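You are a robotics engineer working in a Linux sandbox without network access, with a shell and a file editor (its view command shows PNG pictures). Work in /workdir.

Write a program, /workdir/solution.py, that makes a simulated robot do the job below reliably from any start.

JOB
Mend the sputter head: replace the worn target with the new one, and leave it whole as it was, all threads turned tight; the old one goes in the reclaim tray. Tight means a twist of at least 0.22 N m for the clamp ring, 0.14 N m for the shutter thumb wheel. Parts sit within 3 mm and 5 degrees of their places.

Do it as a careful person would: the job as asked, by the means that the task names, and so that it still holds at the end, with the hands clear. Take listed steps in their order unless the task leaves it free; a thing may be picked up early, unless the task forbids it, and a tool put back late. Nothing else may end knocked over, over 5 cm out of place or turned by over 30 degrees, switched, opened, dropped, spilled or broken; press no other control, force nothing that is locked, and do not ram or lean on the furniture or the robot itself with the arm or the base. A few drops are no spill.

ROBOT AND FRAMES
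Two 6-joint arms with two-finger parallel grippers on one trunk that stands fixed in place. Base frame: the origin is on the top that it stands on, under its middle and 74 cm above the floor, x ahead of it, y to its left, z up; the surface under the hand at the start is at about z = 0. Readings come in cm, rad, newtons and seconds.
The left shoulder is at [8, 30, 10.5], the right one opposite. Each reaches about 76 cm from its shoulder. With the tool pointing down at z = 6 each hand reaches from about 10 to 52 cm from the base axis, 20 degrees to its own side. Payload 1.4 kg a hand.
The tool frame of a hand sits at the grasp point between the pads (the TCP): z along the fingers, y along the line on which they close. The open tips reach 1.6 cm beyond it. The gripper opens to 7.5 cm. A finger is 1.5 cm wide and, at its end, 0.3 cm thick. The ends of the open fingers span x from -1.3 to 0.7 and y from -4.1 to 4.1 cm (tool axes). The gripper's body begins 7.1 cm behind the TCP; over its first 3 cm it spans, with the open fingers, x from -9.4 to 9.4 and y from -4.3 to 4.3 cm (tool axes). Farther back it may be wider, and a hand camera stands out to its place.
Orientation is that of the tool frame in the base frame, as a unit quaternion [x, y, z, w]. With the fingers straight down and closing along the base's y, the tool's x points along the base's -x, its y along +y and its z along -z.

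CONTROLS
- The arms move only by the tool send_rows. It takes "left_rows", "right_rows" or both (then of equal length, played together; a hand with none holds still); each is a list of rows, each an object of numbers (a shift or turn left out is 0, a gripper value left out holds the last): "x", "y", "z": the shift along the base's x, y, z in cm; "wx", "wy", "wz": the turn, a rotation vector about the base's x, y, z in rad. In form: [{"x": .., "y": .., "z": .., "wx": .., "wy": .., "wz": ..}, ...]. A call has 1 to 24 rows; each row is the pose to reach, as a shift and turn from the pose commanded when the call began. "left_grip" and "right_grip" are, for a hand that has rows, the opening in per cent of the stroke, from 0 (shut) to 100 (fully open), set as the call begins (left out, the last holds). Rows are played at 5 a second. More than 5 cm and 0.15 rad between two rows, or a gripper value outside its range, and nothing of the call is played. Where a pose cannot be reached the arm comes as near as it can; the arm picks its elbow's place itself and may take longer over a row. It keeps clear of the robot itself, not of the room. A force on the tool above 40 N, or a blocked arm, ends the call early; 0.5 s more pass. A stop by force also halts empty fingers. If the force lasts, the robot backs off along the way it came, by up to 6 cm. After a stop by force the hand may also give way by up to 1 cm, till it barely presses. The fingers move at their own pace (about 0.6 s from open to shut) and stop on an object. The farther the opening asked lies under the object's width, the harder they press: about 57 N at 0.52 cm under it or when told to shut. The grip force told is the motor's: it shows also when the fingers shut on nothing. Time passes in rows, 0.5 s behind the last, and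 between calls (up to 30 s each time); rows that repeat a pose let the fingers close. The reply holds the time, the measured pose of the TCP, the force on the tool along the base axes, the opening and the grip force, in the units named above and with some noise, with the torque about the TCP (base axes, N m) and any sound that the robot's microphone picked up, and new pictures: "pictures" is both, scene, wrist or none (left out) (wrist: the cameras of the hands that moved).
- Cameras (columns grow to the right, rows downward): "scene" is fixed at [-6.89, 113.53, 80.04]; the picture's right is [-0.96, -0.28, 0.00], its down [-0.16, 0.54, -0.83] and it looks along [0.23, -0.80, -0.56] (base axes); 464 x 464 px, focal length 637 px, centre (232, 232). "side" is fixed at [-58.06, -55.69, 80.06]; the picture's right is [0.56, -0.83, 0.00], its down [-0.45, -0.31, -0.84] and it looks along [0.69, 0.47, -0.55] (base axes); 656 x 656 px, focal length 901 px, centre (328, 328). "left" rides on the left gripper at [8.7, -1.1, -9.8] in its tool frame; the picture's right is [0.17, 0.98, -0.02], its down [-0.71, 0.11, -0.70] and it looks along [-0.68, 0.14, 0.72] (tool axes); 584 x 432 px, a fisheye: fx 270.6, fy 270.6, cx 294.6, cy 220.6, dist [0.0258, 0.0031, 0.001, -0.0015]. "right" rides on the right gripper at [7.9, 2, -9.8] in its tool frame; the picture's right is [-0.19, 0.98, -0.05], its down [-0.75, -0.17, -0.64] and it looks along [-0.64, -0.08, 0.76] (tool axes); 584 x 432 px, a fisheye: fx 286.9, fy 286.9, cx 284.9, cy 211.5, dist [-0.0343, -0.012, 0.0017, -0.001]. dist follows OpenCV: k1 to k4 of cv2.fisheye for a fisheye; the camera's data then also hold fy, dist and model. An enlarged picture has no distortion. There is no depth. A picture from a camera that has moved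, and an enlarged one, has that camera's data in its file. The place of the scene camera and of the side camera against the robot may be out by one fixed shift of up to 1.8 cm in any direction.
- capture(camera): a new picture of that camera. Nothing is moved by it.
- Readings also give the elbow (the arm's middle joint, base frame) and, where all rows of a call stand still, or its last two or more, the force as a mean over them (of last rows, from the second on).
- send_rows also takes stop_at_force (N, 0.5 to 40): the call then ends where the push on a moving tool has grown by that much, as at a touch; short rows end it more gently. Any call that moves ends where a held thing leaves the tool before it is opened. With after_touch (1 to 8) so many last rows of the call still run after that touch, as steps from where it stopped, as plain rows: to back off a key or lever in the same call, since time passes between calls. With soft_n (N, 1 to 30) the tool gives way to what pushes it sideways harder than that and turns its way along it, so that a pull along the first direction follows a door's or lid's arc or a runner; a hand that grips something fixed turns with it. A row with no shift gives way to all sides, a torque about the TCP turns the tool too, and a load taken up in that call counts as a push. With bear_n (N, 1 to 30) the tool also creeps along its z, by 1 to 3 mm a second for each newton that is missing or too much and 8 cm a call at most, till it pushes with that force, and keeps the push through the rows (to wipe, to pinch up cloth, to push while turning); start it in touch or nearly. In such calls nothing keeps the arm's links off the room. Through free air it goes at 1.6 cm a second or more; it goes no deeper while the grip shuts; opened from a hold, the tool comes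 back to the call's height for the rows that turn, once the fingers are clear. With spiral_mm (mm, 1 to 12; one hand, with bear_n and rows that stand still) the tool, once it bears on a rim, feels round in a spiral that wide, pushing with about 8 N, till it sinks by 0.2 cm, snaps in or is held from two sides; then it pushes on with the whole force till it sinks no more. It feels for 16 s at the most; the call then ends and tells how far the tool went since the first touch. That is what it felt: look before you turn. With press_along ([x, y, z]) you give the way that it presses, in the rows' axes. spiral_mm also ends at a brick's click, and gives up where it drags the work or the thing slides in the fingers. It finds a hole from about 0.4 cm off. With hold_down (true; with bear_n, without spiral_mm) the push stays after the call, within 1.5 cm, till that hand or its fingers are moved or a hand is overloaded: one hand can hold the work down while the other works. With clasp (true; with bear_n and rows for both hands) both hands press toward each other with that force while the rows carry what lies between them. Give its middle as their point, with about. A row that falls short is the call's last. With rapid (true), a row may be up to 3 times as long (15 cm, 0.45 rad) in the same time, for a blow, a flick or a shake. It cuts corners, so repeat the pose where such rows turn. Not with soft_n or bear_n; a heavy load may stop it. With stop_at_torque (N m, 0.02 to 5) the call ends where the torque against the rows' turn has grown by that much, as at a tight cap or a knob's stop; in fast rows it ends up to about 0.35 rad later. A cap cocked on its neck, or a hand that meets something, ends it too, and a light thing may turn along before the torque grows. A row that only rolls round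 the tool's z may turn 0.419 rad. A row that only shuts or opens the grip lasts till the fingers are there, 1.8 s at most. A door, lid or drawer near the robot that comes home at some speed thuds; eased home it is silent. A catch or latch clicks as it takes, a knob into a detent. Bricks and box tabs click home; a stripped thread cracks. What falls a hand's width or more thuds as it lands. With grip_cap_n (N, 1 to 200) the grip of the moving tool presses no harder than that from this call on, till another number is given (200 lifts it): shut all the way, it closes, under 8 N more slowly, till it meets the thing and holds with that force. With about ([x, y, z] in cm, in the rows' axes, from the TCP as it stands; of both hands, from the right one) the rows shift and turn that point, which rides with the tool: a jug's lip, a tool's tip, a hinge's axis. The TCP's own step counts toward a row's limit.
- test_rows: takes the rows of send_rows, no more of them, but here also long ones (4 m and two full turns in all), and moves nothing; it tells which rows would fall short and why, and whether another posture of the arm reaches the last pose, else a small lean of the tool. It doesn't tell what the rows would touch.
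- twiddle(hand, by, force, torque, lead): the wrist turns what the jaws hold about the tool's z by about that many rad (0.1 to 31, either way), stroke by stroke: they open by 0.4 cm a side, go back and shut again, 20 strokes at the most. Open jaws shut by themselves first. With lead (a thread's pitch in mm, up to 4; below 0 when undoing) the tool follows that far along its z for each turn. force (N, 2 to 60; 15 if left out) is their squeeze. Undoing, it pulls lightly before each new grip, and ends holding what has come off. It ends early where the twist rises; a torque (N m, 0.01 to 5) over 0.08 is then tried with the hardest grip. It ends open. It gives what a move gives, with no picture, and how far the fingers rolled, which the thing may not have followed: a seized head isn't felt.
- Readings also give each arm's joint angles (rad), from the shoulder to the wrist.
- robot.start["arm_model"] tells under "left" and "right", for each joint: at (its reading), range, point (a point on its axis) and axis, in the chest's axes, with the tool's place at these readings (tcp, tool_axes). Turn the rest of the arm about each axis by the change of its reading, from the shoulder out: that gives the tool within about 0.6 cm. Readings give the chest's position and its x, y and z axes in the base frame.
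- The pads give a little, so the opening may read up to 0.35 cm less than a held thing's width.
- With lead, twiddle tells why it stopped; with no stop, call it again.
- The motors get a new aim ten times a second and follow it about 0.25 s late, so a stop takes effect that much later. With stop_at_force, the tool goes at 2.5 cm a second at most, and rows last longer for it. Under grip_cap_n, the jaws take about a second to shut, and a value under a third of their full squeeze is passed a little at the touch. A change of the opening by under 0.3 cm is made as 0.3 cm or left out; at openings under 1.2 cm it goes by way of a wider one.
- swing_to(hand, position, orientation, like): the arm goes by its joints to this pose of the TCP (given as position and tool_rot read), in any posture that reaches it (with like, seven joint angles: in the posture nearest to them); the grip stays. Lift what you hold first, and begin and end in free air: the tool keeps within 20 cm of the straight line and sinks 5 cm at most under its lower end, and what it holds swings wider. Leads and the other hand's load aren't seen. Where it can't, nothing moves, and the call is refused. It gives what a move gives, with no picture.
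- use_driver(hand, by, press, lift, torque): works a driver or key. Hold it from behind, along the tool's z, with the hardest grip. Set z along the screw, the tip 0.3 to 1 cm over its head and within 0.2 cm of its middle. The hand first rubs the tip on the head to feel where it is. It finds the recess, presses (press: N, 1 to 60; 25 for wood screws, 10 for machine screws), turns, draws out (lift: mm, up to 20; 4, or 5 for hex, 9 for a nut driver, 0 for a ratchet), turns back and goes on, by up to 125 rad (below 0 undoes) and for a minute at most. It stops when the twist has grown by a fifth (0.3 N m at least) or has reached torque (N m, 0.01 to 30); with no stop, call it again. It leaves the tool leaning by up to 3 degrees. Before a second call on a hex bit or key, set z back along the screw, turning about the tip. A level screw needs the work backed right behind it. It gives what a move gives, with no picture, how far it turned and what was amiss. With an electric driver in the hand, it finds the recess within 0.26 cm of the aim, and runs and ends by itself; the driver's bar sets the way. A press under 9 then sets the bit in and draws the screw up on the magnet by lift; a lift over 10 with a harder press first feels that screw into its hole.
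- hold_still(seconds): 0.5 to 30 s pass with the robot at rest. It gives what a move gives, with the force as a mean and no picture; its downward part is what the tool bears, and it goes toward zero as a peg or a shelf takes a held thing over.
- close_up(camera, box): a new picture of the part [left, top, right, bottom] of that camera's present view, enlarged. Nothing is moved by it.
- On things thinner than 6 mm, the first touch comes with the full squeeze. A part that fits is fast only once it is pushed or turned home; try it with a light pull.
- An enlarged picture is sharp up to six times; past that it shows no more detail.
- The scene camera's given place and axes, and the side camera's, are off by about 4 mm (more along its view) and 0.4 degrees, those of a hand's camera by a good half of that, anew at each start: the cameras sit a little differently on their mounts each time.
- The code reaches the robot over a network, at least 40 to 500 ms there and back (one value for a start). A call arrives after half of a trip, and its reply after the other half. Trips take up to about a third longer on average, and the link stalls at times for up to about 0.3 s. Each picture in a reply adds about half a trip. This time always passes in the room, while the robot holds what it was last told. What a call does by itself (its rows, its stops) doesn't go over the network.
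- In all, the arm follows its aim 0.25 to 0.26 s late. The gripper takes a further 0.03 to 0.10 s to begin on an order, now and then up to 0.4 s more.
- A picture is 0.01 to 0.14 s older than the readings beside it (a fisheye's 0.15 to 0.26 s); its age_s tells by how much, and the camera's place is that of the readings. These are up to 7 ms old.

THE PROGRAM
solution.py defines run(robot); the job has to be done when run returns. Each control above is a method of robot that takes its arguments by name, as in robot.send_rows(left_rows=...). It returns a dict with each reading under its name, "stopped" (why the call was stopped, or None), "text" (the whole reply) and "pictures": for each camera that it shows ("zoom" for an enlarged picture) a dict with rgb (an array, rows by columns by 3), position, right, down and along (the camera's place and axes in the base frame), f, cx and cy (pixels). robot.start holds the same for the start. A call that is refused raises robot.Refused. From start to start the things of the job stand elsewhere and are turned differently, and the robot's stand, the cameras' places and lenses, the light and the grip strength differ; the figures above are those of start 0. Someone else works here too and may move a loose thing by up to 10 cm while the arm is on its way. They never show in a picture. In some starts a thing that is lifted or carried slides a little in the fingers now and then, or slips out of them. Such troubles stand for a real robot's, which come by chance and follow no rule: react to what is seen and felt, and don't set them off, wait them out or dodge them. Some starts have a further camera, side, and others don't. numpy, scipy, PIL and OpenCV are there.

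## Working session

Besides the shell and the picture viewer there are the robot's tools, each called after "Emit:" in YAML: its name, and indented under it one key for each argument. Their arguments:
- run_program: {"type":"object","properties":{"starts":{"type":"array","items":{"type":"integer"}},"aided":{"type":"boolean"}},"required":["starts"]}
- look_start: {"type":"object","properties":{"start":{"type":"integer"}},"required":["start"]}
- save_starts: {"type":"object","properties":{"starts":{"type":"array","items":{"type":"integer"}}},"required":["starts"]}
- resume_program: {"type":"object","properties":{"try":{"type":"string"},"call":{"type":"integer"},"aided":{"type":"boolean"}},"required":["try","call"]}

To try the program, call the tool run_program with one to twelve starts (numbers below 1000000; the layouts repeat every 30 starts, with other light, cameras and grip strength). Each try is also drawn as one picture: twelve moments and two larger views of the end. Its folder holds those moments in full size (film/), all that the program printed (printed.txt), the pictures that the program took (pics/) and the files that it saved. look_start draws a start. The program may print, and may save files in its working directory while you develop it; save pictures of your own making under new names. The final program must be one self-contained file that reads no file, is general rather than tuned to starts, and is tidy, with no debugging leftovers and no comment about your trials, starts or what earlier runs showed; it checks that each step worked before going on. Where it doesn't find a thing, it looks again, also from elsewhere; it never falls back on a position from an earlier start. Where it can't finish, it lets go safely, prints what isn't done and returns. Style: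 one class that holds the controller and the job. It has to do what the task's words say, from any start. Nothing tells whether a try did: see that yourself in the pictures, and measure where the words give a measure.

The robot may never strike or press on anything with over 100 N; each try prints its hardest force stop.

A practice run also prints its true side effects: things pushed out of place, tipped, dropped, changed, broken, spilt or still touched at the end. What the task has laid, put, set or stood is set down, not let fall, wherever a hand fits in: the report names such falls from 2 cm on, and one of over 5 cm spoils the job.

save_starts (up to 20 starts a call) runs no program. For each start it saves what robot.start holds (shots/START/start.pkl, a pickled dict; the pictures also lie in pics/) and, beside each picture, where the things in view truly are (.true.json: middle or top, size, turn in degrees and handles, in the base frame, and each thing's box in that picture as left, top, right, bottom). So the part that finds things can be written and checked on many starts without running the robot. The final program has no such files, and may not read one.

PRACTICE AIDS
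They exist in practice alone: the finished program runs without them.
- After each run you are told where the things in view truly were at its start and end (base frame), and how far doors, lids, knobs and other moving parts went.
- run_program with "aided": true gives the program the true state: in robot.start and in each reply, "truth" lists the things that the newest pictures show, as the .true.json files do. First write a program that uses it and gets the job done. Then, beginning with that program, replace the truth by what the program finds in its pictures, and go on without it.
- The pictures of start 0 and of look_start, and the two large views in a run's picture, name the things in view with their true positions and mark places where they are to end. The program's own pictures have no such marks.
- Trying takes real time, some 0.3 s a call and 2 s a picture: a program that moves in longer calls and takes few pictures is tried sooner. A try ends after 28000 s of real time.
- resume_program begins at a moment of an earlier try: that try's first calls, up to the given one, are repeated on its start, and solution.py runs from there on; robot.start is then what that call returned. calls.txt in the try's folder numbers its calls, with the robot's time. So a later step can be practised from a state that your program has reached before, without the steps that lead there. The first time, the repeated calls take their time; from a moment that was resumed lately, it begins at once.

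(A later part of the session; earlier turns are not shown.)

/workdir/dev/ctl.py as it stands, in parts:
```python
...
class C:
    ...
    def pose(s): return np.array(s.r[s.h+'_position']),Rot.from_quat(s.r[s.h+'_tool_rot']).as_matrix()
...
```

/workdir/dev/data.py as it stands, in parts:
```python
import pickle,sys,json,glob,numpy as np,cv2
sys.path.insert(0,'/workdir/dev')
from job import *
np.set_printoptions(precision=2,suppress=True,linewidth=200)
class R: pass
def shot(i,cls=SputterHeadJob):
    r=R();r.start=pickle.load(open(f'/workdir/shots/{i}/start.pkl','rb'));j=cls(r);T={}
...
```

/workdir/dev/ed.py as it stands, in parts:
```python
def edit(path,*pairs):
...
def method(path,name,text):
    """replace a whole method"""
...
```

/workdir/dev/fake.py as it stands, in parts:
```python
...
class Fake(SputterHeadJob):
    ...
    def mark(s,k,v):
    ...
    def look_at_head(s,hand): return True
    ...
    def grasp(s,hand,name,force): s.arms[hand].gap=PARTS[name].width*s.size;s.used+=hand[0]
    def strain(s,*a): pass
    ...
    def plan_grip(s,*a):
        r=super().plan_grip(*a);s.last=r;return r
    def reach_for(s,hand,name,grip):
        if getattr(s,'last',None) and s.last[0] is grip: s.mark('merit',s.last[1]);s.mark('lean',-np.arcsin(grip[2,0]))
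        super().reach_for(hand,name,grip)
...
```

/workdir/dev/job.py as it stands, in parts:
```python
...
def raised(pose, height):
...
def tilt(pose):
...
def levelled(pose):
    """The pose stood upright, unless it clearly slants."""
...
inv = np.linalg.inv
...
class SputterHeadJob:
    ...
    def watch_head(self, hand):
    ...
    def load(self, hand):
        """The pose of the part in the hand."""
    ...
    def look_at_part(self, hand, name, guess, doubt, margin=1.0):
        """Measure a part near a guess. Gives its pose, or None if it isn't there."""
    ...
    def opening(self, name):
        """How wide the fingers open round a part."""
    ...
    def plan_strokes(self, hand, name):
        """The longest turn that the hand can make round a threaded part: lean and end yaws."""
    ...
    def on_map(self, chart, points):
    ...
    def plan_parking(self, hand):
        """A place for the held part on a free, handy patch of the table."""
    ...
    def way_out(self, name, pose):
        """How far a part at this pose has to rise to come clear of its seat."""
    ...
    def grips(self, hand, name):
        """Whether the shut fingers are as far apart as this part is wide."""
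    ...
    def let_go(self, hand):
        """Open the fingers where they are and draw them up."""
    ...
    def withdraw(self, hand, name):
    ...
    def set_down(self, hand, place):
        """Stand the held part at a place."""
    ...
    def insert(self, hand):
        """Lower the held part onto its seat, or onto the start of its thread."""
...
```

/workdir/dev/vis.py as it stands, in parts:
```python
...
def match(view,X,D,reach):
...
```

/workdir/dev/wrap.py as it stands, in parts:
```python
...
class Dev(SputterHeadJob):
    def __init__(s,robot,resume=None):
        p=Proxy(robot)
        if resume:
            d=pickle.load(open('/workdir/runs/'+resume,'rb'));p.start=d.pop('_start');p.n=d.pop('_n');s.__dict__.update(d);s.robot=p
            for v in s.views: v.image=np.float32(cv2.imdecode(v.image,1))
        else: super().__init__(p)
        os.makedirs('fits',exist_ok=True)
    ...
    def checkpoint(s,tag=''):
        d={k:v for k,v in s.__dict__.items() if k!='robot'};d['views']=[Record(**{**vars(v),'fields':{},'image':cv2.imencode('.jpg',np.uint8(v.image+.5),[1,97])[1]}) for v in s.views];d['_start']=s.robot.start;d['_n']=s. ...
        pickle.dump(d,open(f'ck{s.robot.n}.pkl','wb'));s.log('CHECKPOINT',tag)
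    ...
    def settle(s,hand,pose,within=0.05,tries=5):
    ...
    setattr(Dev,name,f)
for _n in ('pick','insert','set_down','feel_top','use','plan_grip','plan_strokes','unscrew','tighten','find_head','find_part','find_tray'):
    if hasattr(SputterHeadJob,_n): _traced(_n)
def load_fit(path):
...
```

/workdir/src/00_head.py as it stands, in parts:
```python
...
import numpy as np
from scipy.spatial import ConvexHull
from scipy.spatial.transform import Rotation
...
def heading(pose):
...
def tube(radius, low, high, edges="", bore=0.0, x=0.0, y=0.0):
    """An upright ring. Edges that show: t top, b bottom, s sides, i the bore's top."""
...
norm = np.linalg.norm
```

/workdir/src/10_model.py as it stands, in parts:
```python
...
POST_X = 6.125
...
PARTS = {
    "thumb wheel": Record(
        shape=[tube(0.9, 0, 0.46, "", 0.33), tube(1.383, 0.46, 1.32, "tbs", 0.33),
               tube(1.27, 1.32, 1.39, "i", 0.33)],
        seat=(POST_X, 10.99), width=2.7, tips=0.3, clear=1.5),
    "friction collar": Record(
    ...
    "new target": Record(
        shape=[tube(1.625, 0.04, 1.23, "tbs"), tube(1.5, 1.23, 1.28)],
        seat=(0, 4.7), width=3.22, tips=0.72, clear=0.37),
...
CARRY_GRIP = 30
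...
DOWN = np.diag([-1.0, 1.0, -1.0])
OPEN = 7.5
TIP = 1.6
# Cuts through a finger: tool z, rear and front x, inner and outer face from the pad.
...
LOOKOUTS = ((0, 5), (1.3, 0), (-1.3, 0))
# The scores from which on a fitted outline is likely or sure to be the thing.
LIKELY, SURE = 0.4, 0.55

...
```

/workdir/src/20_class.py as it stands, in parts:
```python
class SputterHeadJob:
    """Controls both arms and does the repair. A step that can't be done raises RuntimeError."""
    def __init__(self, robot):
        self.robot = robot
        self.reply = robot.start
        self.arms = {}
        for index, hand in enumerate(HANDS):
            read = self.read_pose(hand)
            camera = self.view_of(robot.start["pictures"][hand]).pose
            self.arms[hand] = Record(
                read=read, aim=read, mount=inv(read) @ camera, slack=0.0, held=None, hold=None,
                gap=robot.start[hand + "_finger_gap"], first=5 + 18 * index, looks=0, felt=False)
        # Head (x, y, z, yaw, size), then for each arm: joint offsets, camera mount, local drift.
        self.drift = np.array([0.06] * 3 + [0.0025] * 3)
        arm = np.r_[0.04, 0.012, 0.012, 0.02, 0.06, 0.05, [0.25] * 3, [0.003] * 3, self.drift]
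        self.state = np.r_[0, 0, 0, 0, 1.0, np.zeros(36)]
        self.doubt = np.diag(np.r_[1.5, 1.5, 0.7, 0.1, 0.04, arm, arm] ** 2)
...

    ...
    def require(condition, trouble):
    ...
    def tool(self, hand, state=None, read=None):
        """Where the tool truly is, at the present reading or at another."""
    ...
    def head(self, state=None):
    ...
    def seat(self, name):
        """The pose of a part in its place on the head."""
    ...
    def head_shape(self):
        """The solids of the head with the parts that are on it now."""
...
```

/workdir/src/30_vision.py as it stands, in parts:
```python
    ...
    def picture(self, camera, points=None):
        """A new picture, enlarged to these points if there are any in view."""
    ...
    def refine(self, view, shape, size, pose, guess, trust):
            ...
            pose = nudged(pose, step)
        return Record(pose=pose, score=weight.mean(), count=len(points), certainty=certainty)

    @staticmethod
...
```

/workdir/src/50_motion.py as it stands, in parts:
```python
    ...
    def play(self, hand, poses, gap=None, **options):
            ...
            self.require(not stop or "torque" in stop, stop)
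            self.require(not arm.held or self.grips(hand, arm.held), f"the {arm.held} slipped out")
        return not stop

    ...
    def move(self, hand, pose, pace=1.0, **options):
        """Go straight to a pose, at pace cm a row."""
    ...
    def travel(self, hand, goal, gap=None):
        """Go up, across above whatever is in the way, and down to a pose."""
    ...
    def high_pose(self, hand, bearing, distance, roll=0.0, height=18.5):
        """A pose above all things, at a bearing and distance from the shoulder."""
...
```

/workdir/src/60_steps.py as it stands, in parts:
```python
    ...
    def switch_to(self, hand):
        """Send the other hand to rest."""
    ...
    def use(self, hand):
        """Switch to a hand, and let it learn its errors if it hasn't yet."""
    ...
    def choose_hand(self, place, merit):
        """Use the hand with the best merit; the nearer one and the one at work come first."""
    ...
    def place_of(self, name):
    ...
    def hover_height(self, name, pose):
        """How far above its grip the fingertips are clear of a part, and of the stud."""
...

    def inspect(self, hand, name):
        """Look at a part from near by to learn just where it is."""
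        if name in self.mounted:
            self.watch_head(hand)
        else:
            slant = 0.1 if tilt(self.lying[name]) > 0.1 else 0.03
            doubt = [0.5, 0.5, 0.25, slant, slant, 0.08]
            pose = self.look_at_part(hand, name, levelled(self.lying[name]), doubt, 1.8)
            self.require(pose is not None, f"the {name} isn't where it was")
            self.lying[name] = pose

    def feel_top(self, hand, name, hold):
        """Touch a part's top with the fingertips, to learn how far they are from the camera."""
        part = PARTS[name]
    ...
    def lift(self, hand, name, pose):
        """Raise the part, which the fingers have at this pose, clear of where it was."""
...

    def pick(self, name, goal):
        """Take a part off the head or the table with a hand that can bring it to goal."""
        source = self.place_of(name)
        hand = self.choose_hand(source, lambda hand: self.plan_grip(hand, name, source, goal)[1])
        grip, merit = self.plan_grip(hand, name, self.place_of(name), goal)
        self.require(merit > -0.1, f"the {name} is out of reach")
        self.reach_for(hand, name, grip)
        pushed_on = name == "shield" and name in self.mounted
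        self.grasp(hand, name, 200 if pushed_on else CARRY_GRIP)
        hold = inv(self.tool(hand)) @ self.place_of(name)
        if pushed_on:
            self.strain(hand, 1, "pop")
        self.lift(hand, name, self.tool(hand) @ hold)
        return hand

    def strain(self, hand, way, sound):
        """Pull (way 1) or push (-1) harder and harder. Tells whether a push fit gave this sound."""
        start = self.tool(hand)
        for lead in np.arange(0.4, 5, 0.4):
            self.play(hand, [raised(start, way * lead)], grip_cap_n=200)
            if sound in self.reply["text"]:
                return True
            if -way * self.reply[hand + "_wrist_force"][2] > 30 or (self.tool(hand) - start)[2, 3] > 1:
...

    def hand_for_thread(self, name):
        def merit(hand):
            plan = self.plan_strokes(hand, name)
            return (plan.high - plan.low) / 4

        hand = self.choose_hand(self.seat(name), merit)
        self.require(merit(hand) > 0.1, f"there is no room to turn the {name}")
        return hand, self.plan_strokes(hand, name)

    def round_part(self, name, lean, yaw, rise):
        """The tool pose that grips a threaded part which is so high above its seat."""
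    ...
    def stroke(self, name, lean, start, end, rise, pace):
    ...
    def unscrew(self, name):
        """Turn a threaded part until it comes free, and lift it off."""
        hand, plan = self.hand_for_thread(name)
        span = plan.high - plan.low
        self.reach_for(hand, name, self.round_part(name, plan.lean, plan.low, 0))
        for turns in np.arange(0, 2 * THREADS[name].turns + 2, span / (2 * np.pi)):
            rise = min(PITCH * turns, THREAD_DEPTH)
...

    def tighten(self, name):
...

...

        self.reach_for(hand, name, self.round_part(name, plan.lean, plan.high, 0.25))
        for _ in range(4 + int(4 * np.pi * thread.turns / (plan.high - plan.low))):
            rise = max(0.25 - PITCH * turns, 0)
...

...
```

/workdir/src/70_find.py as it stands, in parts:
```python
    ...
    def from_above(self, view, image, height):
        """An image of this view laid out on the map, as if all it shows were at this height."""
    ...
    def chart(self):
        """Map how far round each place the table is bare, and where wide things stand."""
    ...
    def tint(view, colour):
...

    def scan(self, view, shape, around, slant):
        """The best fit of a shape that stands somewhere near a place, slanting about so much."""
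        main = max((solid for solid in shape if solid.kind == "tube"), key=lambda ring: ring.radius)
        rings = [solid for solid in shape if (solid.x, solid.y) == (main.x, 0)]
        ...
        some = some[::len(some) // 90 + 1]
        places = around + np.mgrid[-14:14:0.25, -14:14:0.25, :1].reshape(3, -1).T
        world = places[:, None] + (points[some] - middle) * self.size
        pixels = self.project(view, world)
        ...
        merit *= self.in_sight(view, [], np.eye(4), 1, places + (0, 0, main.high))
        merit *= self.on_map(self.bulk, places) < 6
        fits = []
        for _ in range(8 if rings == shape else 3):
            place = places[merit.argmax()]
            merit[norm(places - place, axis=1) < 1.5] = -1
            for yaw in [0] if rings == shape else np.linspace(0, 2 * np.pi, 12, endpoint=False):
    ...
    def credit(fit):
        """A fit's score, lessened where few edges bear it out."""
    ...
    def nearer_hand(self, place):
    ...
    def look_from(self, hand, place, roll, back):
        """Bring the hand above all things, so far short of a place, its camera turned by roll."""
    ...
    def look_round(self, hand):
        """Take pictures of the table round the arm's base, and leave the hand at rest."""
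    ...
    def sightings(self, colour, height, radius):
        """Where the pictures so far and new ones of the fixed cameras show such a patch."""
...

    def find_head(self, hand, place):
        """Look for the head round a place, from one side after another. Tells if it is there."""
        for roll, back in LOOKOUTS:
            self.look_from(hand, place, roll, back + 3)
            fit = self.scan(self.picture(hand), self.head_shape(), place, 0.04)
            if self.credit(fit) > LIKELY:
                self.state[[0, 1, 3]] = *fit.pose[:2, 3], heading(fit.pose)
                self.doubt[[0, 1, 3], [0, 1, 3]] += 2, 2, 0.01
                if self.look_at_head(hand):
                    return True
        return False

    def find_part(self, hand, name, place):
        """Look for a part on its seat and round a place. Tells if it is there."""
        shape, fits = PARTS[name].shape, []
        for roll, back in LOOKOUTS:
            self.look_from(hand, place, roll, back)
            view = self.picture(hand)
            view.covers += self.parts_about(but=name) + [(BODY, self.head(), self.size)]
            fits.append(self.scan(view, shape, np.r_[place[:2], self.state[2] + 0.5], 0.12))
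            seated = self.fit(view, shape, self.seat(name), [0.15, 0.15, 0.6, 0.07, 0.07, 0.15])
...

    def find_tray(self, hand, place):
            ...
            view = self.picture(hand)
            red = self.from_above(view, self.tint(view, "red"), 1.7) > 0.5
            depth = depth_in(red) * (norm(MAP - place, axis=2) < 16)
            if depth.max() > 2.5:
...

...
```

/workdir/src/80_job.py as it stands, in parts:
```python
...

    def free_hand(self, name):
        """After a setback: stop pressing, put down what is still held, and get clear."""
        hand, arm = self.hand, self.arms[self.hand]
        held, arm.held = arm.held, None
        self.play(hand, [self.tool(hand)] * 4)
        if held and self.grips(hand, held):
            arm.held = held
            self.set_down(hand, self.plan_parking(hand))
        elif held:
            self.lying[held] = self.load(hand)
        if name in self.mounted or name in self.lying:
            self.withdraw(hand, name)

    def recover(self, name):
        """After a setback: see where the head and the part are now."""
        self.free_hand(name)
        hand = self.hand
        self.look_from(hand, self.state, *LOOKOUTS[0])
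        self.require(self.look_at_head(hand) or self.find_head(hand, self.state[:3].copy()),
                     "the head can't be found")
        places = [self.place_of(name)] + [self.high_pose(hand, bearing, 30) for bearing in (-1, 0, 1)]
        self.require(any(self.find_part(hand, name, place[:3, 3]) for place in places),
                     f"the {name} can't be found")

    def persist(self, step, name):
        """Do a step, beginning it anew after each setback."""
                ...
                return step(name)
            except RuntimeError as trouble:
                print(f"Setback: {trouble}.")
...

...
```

```bash
cd /workdir && cat > /tmp/e1.py <<'EOF'
import sys; sys.path.insert(0,'/workdir/dev')
from ed import *
edit('10_model.py','shape=[tube(1.625, 0.04, 1.23, "tbs"), tube(1.5, 1.23, 1.28)],','shape=[tube(1.625, 0.085, 1.24, "tbs"), tube(1.59, 1.24, 1.28, "t")],')
edit('30_vision.py','''        return Record(pose=pose, score=weight.mean(), count=len(points), certainty=certainty)
''','''        # Of the head, the post and the body both have to match.
        post = (norm(points[:, :2] / size - (POST_X, 0), axis=1) < 1.45) & (points[:, 2] > 1.7)
        halves = [1.25 * weight[half].mean() for half in (post, ~post) if half.sum() >= 25]
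        return Record(pose=pose, score=min([weight.mean()] + halves), count=len(points),
                      certainty=certainty)
''')
edit('70_find.py','''    def scan(self, view, shape, around, slant):
        """The best fit of a shape that stands somewhere near a place, slanting about so much."""
''','''    def places_round(self, place, *heights):
        """A fine grid round a place, at these heights above the table."""
        grid = np.mgrid[-13:13:0.25, -13:13:0.25, :1].reshape(3, -1).T
        return np.concatenate([grid + (*place[:2], self.state[2] + z) for z in heights])

    def scan(self, view, shape, places, slant):
        """The best fit of a shape that stands at one of these places, slanting about so much."""
''','''        places = around + np.mgrid[-14:14:0.25, -14:14:0.25, :1].reshape(3, -1).T
''','','''        merit *= self.on_map(self.bulk, places) < 6
''','',
'''            fit = self.scan(self.picture(hand), self.head_shape(), place, 0.04)
''','''            fit = self.scan(self.picture(hand), self.head_shape(),
                            self.places_round(place, -1.6, 0, 1.6), 0.04)
''','''        shape, fits = PARTS[name].shape, []
''','''        shape, fits, places = PARTS[name].shape, [], self.places_round(place, 0.5)
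        places = places[(self.on_map(self.bulk, places) < 6) | (norm(places - place, axis=1) < 4)]
''','self.scan(view, shape, np.r_[place[:2], self.state[2] + 0.5], 0.12)','self.scan(view, shape, places, 0.12)',
'merit[norm(places - place, axis=1) < 1.5] = -1','merit[norm((places - place)[:, :2], axis=1) < 1.5] = -1',
'''            red = self.from_above(view, self.tint(view, "red"), 1.7) > 0.5
''','''            red = binary_fill_holes(self.from_above(view, self.tint(view, "red"), 1.7) > 0.5)
''')
edit('00_head.py','from scipy.spatial import ConvexHull','from scipy.ndimage import binary_fill_holes\nfrom scipy.spatial import ConvexHull')
EOF
python3 /tmp/e1.py && dev/build.sh && cat > dev/t_scan.py <<'EOF'
import sys,glob,time; sys.path.insert(0,'/workdir/dev')
from data import *
from wrap import load_fit
for s,ns in ((21,(18,20,22,31,37)),(29,(18,20,22,24)),(43,(18,)),(14,(18,)),(26,(18,)),(37,(18,))):
    j,T=shot(s%30)
    for n in ns:
        fs=sorted(glob.glob(f'/workdir/runs/021_start{s}/fits/*_head.pkl'))
        f=next(f for f in fs if int(f.split('/')[-1][:4])>=n-1)
        d=load_fit(f);t=d.truth.get('head flange') or T['head flange']
        sh=(d.truth.get('shutter') or T['shutter'])['centre']
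        t0=time.time();r=j.scan(d.view,j.head_shape(),j.places_round(np.array(sh),-1.6,0,1.6),0.04)
        print(s,f[-13:-9],round(r.score,3),r.count,r.pose[:3,3],round(np.degrees(heading(r.pose))),'true',t['centre'][:2],t['yaw'],round(time.time()-t0,1))
EOF
python3 dev/t_scan.py
```

```text
21 0018 0.687 742 [22.78 13.44  1.65] -36 true [22.9, 12.0] -37.0 6.2
21 0020 0.674 736 [22.34 12.73  1.47] -36 true [22.9, 12.0] -37.0 6.3
21 0022 0.692 790 [23.51 13.18  1.67] -37 true [22.9, 12.0] -37.0 6.3
21 0031 0.697 757 [22.49 13.67  1.39] -37 true [22.9, 12.0] -37.0 6.2
21 0037 0.696 744 [22.74 13.47  1.64] -36 true [22.9, 12.0] -37.0 6.1
29 0018 0.658 720 [23.65 13.97  1.15] -117 true [23.9, 12.6] -120.0 6.1
29 0020 0.701 670 [24.   13.33  1.11] -118 true [23.9, 12.6] -120.0 6.4
29 0022 0.686 717 [24.01 14.52  1.04] -118 true [23.9, 12.6] -120.0 6.3
29 0024 0.669 705 [23.6  13.84  1.39] -117 true [23.9, 12.6] -120.0 6.3
43 0018 0.771 762 [17.07 -2.55 -1.63] -165 true [14.8, 0.5] -166.0 6.1
14 0018 0.657 755 [ 37.15 -24.64  -1.25] -77 true [36.6, -25.9] -78.0 6.0
26 0018 0.752 622 [15.42  3.21 -2.04] -86 true [16.1, 2.2] -85.0 5.9
37 0018 0.754 695 [15.47 -9.68 -0.39] -151 true [15.1, -13.8] -150.0 6.3
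```

```bash
cd /workdir && cat > /tmp/e2.py <<'EOF'
import sys; sys.path.insert(0,'/workdir/dev')
from ed import *
edit('10_model.py','LIKELY, SURE = 0.4, 0.55','LIKELY, SURE = 0.41, 0.52')
method('70_find.py','find_head','''
    def find_head(self, hand, place):
        """Look for the head round a place, from one side after another. Tells if it is there."""
        for roll, back in LOOKOUTS:
            self.look_from(self.switch_to(hand), place, roll, back + 3)
            fit = self.scan(self.picture(hand), self.head_shape(),
                            self.places_round(place, -1.6, 0, 1.6), 0.04)
            if self.credit(fit) > SURE:
                self.state[[0, 1, 3]] = *fit.pose[:2, 3], heading(fit.pose)
                self.doubt[[0, 1, 3], [0, 1, 3]] += 2, 2, 0.01
                if self.look_at_head(hand):
                    return True
        return False
''')
edit('70_find.py','''        for roll, back in LOOKOUTS:
            self.look_from(hand, place, roll, back)
            view = self.picture(hand)
            view.covers''','''        for roll, back in LOOKOUTS:
            self.look_from(self.use(hand), place, roll, back)
            view = self.picture(hand)
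            view.covers''','def find_part(self, hand, name, place):','def find_part(self, hand, place, name):',
'''            self.look_from(hand, place, roll, back)
            view = self.picture(hand)
            red''','''            self.look_from(self.switch_to(hand), place, roll, back)
            view = self.picture(hand)
            red''')
method('70_find.py','survey','''
    def search(self, find, places, *more):
        """Look for a thing at likely places, then all over the table. Tells if it was found."""
        elsewhere = [self.high_pose(hand, bearing, 28, height=0)[:3, 3]
                     for hand in HANDS for bearing in (-1, 0, 1)]
        elsewhere.sort(key=lambda place: norm(place - places[0]) if places else 0)
        return any(find(self.nearer_hand(place), place, *more) for place in places + elsewhere)

    def survey(self):
        """Find the head, the tray, the new target and the free parts of the table."""
        for hand in HANDS:
            self.move(hand, raised(self.tool(hand), 6), 2)
            self.look_round(hand)
        self.chart()
        self.require(self.search(self.find_head, self.sightings("blue", 8.8, 2.6)),
                     "the head can't be found")
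        self.use(self.nearer_hand(self.state))
        self.require(self.search(self.find_tray, self.sightings("red", 1.5, 5.5)),
                     "the reclaim tray can't be found")
        self.chart()
        self.require(self.search(self.find_part, self.sightings("gold", 1.7, 1.6), "new target"),
                     "the new target can't be found")
''')
method('60_steps.py','inspect','''
    def inspect(self, hand, name):
        """Look at a part from near by. Tells whether it lies about as was thought."""
        before = self.place_of(name)
        if name in self.mounted:
            self.watch_head(hand)
        else:
            pose = self.look_at_part(hand, name, levelled(before), [0.6, 0.6, 0.35, 0.09, 0.09, 0.08], 2)
            self.require(pose is not None, f"the {name} isn't where it was")
            self.lying[name] = pose
        change = inv(before) @ self.place_of(name)
        return norm(change[:3, 3]) < 1.5 and tilt(change) < 0.12
''')
method('60_steps.py','reach_for','''
    def hover(self, hand, name, hold):
        """Bring the open fingers over a part. Tells whether it lies about as was thought."""
        place = self.place_of(name)
        self.travel(hand, place @ raised(inv(hold), self.hover_height(name, place) + 0.3),
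                    self.opening(name))
        return self.inspect(hand, name)

    def close_in(self, hand, name, hold):
        """Lower the hovering fingers round a part."""
        if not self.arms[hand].felt:
            self.feel_top(hand, name, hold)
            self.inspect(hand, name)
        place = self.place_of(name)
        self.settle(hand, place @ raised(inv(hold), self.hover_height(name, place) - 0.7), 0.2)
        self.settle(hand, place @ inv(hold), 0.08, 3)
''')
method('60_steps.py','pick','''
    def pick(self, name, goal):
        """Take a part off the head or the table with a hand that can bring it to goal."""
        source = self.place_of(name)
        hand = self.choose_hand(source, lambda hand: self.plan_grip(hand, name, source, goal)[1])
        for _ in range(3):
            grip, merit = self.plan_grip(hand, name, self.place_of(name), goal)
            self.require(merit > -0.1, f"the {name} is out of reach")
            hold = inv(grip) @ self.place_of(name)
            if self.hover(hand, name, hold):
                break
        else:
            raise RuntimeError(f"the {name} can't be made out")
        self.close_in(hand, name, hold)
        pushed_on = name == "shield" and name in self.mounted
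        self.grasp(hand, name, 200 if pushed_on else CARRY_GRIP)
        hold = inv(self.tool(hand)) @ self.place_of(name)
        if pushed_on:
            self.strain(hand, 1, "pop")
        self.lift(hand, name, self.tool(hand) @ hold)
        return hand
''')
edit('60_steps.py','''    def hand_for_thread(self, name):
        def merit(hand):''','''    def reach_for_thread(self, name, end, rise):
        """Put the better hand's fingers round a threaded part, at the low or high end of a stroke."""
        def merit(hand):''','''        return hand, self.plan_strokes(hand, name)
''','''        plan = self.plan_strokes(hand, name)
        hold = inv(self.round_part(name, plan.lean, getattr(plan, end), rise)) @ self.seat(name)
        self.require(self.hover(hand, name, hold), "the head has moved")
        self.close_in(hand, name, hold)
        return hand, plan
''','''        hand, plan = self.hand_for_thread(name)
        span = plan.high - plan.low
        self.reach_for(hand, name, self.round_part(name, plan.lean, plan.low, 0))
''','''        hand, plan = self.reach_for_thread(name, "low", 0)
        span = plan.high - plan.low
''','''        hand, plan = self.hand_for_thread(name)
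        thread, turns''','''        hand, plan = self.reach_for_thread(name, "high", 0.25)
        thread, turns''','''        self.reach_for(hand, name, self.round_part(name, plan.lean, plan.high, 0.25))
''','')
method('80_job.py','recover','''
    def recover(self, name):
        """After a setback: see where the head and the part are now."""
        self.free_hand(name)
        self.look_from(self.hand, self.state, *LOOKOUTS[0])
        self.require(self.look_at_head(self.hand) or self.search(self.find_head, [self.head()[:3, 3]]),
                     "the head can't be found")
        place = self.place_of(name)[:3, 3]
        self.require(self.find_part(self.hand, place, name) or self.search(self.find_part, [place], name),
                     f"the {name} can't be found")
''')
edit('80_job.py','except RuntimeError as trouble:','except self.troubles as trouble:')
edit('20_class.py','''        self.reply = robot.start
''','''        self.reply = robot.start
        self.troubles = (RuntimeError, robot.Refused)
''')
s=open('/workdir/src/80_job.py').read().rstrip('\n')+'''

    def repair(self):
        """Do the whole job; else leave all safe and tell what is left to do."""
        steps = self.steps()
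        try:
            self.survey()
            while steps:
                self.persist(*steps[0])
                steps.pop(0)
            print("The new target is in, the head is whole and tight, the old target is in the tray.")
        except self.troubles as trouble:
            left = [f"{step.__name__.replace('_', ' ')} the {name}" for step, name in steps]
            print(f"Stopped: {trouble}. Not done: {', '.join(left)}.")
        try:
            if self.hand and steps:
                self.free_hand(steps[0][1])
            self.switch_to(None)
        except self.troubles as trouble:
            print(f"The {self.hand} hand can't get clear: {trouble}.")


def run(robot):
    SputterHeadJob(robot).repair()
'''
open('/workdir/src/80_job.py','w').write(s)
edit('/workdir/dev/data.py','class R: pass','class R:\n    class Refused(Exception): pass')
edit('/workdir/dev/wrap.py',"if k!='robot'}","if k not in ('robot','troubles')}","s.__dict__.update(d);s.robot=p","s.__dict__.update(d);s.robot=p;s.troubles=(RuntimeError,robot.Refused)")
EOF
python3 /tmp/e2.py && dev/build.sh && python3 -c "
import sys; sys.path.insert(0,'dev'); import job" && cat dev/fake.py | head -70; cat dev/dry.sh
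```

```text
"""Kinematic dry run of the plans."""
import sys,time,collections;sys.path.insert(0,'/workdir/dev')
from data import *
LO=np.array([-2.58,-1.53,-1.2,-3.05,-1.5,-2.059]);HI=np.array([2.58,2.05,1.45,0.0,1.5,2.059])
def corners(t): return apply(frame(t['centre'],(0,0,np.radians(t['yaw']))),np.array([[1,1,0],[1,-1,0],[-1,-1,0],[-1,1,0]])*t['size']/2)
class Fake(SputterHeadJob):
    def setup(s,T,rng):
        s.T=T;f=T['head flange'];s.state[:5]=f['centre'][:2]+[f['foot_top_z'][0],np.radians(f['yaw']),(f['size'][0]+f['size'][2])/27.5]
        for h in HANDS: a=s.arms[h];s.state[a.first:a.first+6]=rng.normal(size=6)*[0.03,0.01,0.01,0.02,0.05,0.04];a.looks=5;a.felt=True
        L=T['leaflet'];s.leaf=frame(L['centre'][:2]+[s.state[2]],(0,0,np.radians(L['yaw'])))
        free=np.ones(MAP.shape[:2],np.uint8)
        for n,t in T.items():
            if 'size' in t and 'centre' in t: cv2.fillPoly(free,[np.round((corners(t)-MAP[0,0])/MAP_CELL)[:,1::-1].astype(np.int32)],0)
            elif 'corners' in t: cv2.fillConvexPoly(free,cv2.convexHull(np.round((np.array(t['corners'])-MAP[0,0])/MAP_CELL)[:,1::-1].astype(np.int32)),0)
        loc=apply(inv(s.leaf),MAP);free[(loc[...,1]>10)|(loc[...,1]<-48)|(abs(loc[...,0])>62)]=0
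        for h in HANDS: free[(abs(MAP[...,0]-6)<5.5)&(abs(MAP[...,1]-SHOULDER[h][1])<12)]=0
        s.free=depth_in(free);u=free==0
        t=T['reclaim tray'];s.tray=frame(t['centre'][:2]+[s.state[2]+.4]);n=T['new target'];b=T['spares board']
        s.chart_bulk(u);d=np.subtract(n['centre'],b['centre'])[:2];d/=norm(d)
        s.lying['new target']=frame(n['centre'],np.radians(n['tilt'])*np.r_[-d[1],d[0],0])@frame((0,0,-.64))
        s.worst=collections.defaultdict(lambda:(99,''));s.what='';s.used=''
    def mark(s,k,v):
        if v<s.worst[k][0]: s.worst[k]=(round(float(v),2),s.what)
    def play(s,hand,poses,gap=None,**o):
        a=s.arms[hand]
        if gap: a.gap=gap
        for p in poses:
            r=s.reading_for(hand,p);q=s.inverse(hand,r);s.mark('joint',min((q-LO).min(),(HI-q).min()));s.mark('ik',-norm(between(s.tool(hand,read=r),p)))
            P=s.hand_points(hand,a.gap);s.mark('base',s.clearance(apply(r,P),s.base_of(hand)))
            P=np.r_[P,[(-4.4+4.5*np.cos(t),4.5*np.sin(t),z) for t in np.arange(8)*.785 for z in(-12,-17,-24)]]
            if a.held: P=np.r_[P,s.hull_points(PARTS[a.held].shape,a.hold,0)]
            l=apply(inv(s.leaf)@p,P);w,dp,ht=s.T['leaflet']['size']
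            s.mark('leaf',np.max([abs(l[:,0])-w/2,l[:,2]-ht,l[:,1]-dp/2,-(l[:,1]+dp/2)*.88+l[:,2]*.47],0).min())
            a.read=a.aim=r
        return True
    def settle(s,hand,pose,within=0,tries=0): s.play(hand,[pose])
    def look_at_head(s,hand): return True
    def look_at_load(s,hand): pass
    def inspect(s,hand,name): pass
    def grasp(s,hand,name,force): s.arms[hand].gap=PARTS[name].width*s.size;s.used+=hand[0]
    def strain(s,*a): pass
    def check_seat(s,hand,name): s.note(name,s.seat(name));return 0
    def find_tray(s,hand,place): s.look_from(hand,place,0,5);return True
    def plan_grip(s,*a):
        r=super().plan_grip(*a);s.last=r;return r
    def reach_for(s,hand,name,grip):
        if getattr(s,'last',None) and s.last[0] is grip: s.mark('merit',s.last[1]);s.mark('lean',-np.arcsin(grip[2,0]))
        super().reach_for(hand,name,grip)
    def turning(s,name):
        hand,plan=s.hand_for_thread(name);s.mark('span',plan.high-plan.low);s.reach_for(hand,name,s.round_part(name,plan.lean,plan.low,0));s.grasp(hand,name,1)
        s.play(hand,s.stroke(name,plan.lean,plan.low,plan.high,0,.3));return hand
    def unscrew(s,name): hand=s.turning(name);s.lift(hand,name,s.seat(name));return hand
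    def tighten(s,name): s.withdraw(s.turning(name),name)
def dry(i,seed=0,prep=None):
    j,T=shot(i,Fake);j.setup(T,np.random.default_rng(i+100*seed));t=time.time();err=''
    if prep: prep(j)
    try:
        j.what='survey'
        for h in HANDS: j.move(h,raised(j.tool(h),6),2);[j.travel(h,p,OPEN) for p in (j.high_pose(h,0,19,-1.2),j.high_pose(h,0,19,1.2),j.rest_pose(h))]
        for p in (j.state,j.lying['new target'][:3,3]):
            h=j.use(j.nearer_hand(p));j.what='look'
            for r,b in LOOKOUTS: j.look_from(h,p,r,b)
        for step,name in j.steps(): j.what=step.__name__[:3]+'.'+name.split()[0];step(name)
        j.what='end';j.travel(j.hand,j.rest_pose(j.hand))
    except RuntimeError as e: err=f'FAIL {j.what} {e}'
    lim=dict(joint=0.02,ik=-.05,base=1.2,leaf=2.5,merit=.6,lean=0,span=1.6)
    print(i,j.used,f'{time.time()-t:.0f}s',{k:v for k,v in j.worst.items() if v[0]<lim[k]},err,flush=True);return j
if __name__=='__main__':
    for i in sys.argv[1:]: dry(int(i)%30,int(i)//30)
#!/bin/bash
cd /workdir; o=${1:-0}; export OMP_NUM_THREADS=1 OPENBLAS_NUM_THREADS=1
(python3 dev/fake.py $(seq $o $((o+14))) > /tmp/o1 2>&1 & python3 dev/fake.py $(seq $((o+15)) $((o+29))) > /tmp/o2 2>&1; wait); cat /tmp/o1 /tmp/o2 | grep -v '{} $'
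```

```bash
cd /workdir && cat > /tmp/e3.py <<'EOF'
import sys; sys.path.insert(0,'/workdir/dev')
from ed import *
edit('50_motion.py','self.require(not arm.held or self.grips(hand, arm.held), f"the {arm.held} slipped out")','self.require(not arm.held or arm.gap > EMPTY, f"the {arm.held} slipped out")')
edit('10_model.py','OPEN = 7.5\n','OPEN, EMPTY = 7.5, 0.5\n')
method('80_job.py','free_hand','''
    def free_hand(self, name):
        """After a setback: put down what is still held, and get clear."""
        hand, arm = self.hand, self.arms[self.hand]
        arm.gap = self.robot.hold_still(seconds=1.5)[hand + "_finger_gap"]
        if not arm.held:
            self.withdraw(hand, name)
        elif arm.gap < EMPTY or self.way_out(arm.held, self.load(hand)):
            self.let_go(hand)
        else:
            self.set_down(hand, self.plan_parking(hand))
''')
edit('/workdir/dev/fake.py','def inspect(s,hand,name): pass','def inspect(s,hand,name): return True',
'''    def reach_for(s,hand,name,grip):
        if getattr(s,'last',None) and s.last[0] is grip: s.mark('merit',s.last[1]);s.mark('lean',-np.arcsin(grip[2,0]))
        super().reach_for(hand,name,grip)
''','''    def pick(s,name,goal):
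        h=super().pick(name,goal);s.mark('merit',s.last[1]);s.mark('lean',-np.arcsin(s.last[0][2,0]));return h
''',"hand,plan=s.hand_for_thread(name);s.mark('span',plan.high-plan.low);s.reach_for(hand,name,s.round_part(name,plan.lean,plan.low,0));","hand,plan=s.reach_for_thread(name,'low',0);s.mark('span',plan.high-plan.low);")
EOF
python3 /tmp/e3.py && dev/build.sh && time dev/dry.sh 0; cat solution.py
```

```text
0 llllllllllllll 7s {'base': (1.12, 'tak.clamp'), 'leaf': (2.43, 'survey')} 
1 llllrllrrlllll 8s {'base': (1.15, 'put.new'), 'leaf': (1.12, 'survey')} 
2 llllllllllllll 7s {'leaf': (0.59, 'survey')} 
6 llllllllllllll 8s {'leaf': (2.01, 'survey')} 
7 rrrrrrlrrrrrrr 7s {'base': (0.97, 'put.thumb')} 
9 llllllllllllll 7s {'leaf': (1.71, 'tak.clamp')} 
12 llllllllllllll 7s {'leaf': (1.91, 'survey')} 
13 llllllllllllll 7s {'span': (1.38, 'tak.thumb')} 
14 rrrrrrrrrrrrrr 7s {'leaf': (1.67, 'survey')} 
17 rrrrrrllrrrrrr 7s {'leaf': (1.79, 'survey')} 
18 rrrrrrrrrrrrrr 8s {'leaf': (1.82, 'survey')} 
19 llllllllllllll 8s {'leaf': (2.02, 'put.friction')} 
21 llllllllllrlll 9s {'base': (0.53, 'put.new'), 'merit': (0.21, 'put.new'), 'lean': (-0.22, 'put.new')} 
22 lllllrllllllll 8s {'leaf': (2.19, 'put.new')} 
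23 llllllllllllll 7s {'base': (1.12, 'tak.clamp'), 'leaf': (0.13, 'survey')} 
24 llllllllllllll 7s {'leaf': (1.74, 'survey')} 
26 lllllllrrrllll 7s {'lean': (-0.3, 'put.new')} 
29 llllllllllllll 7s {'lean': (-0.02, 'put.new')} 
import sys; sys.path.insert(0,'/workdir/dev')
from wrap import *
def run(robot): drive(Dev(robot))
real	1m54.695s
user	3m43.843s
sys	0m0.267s
```

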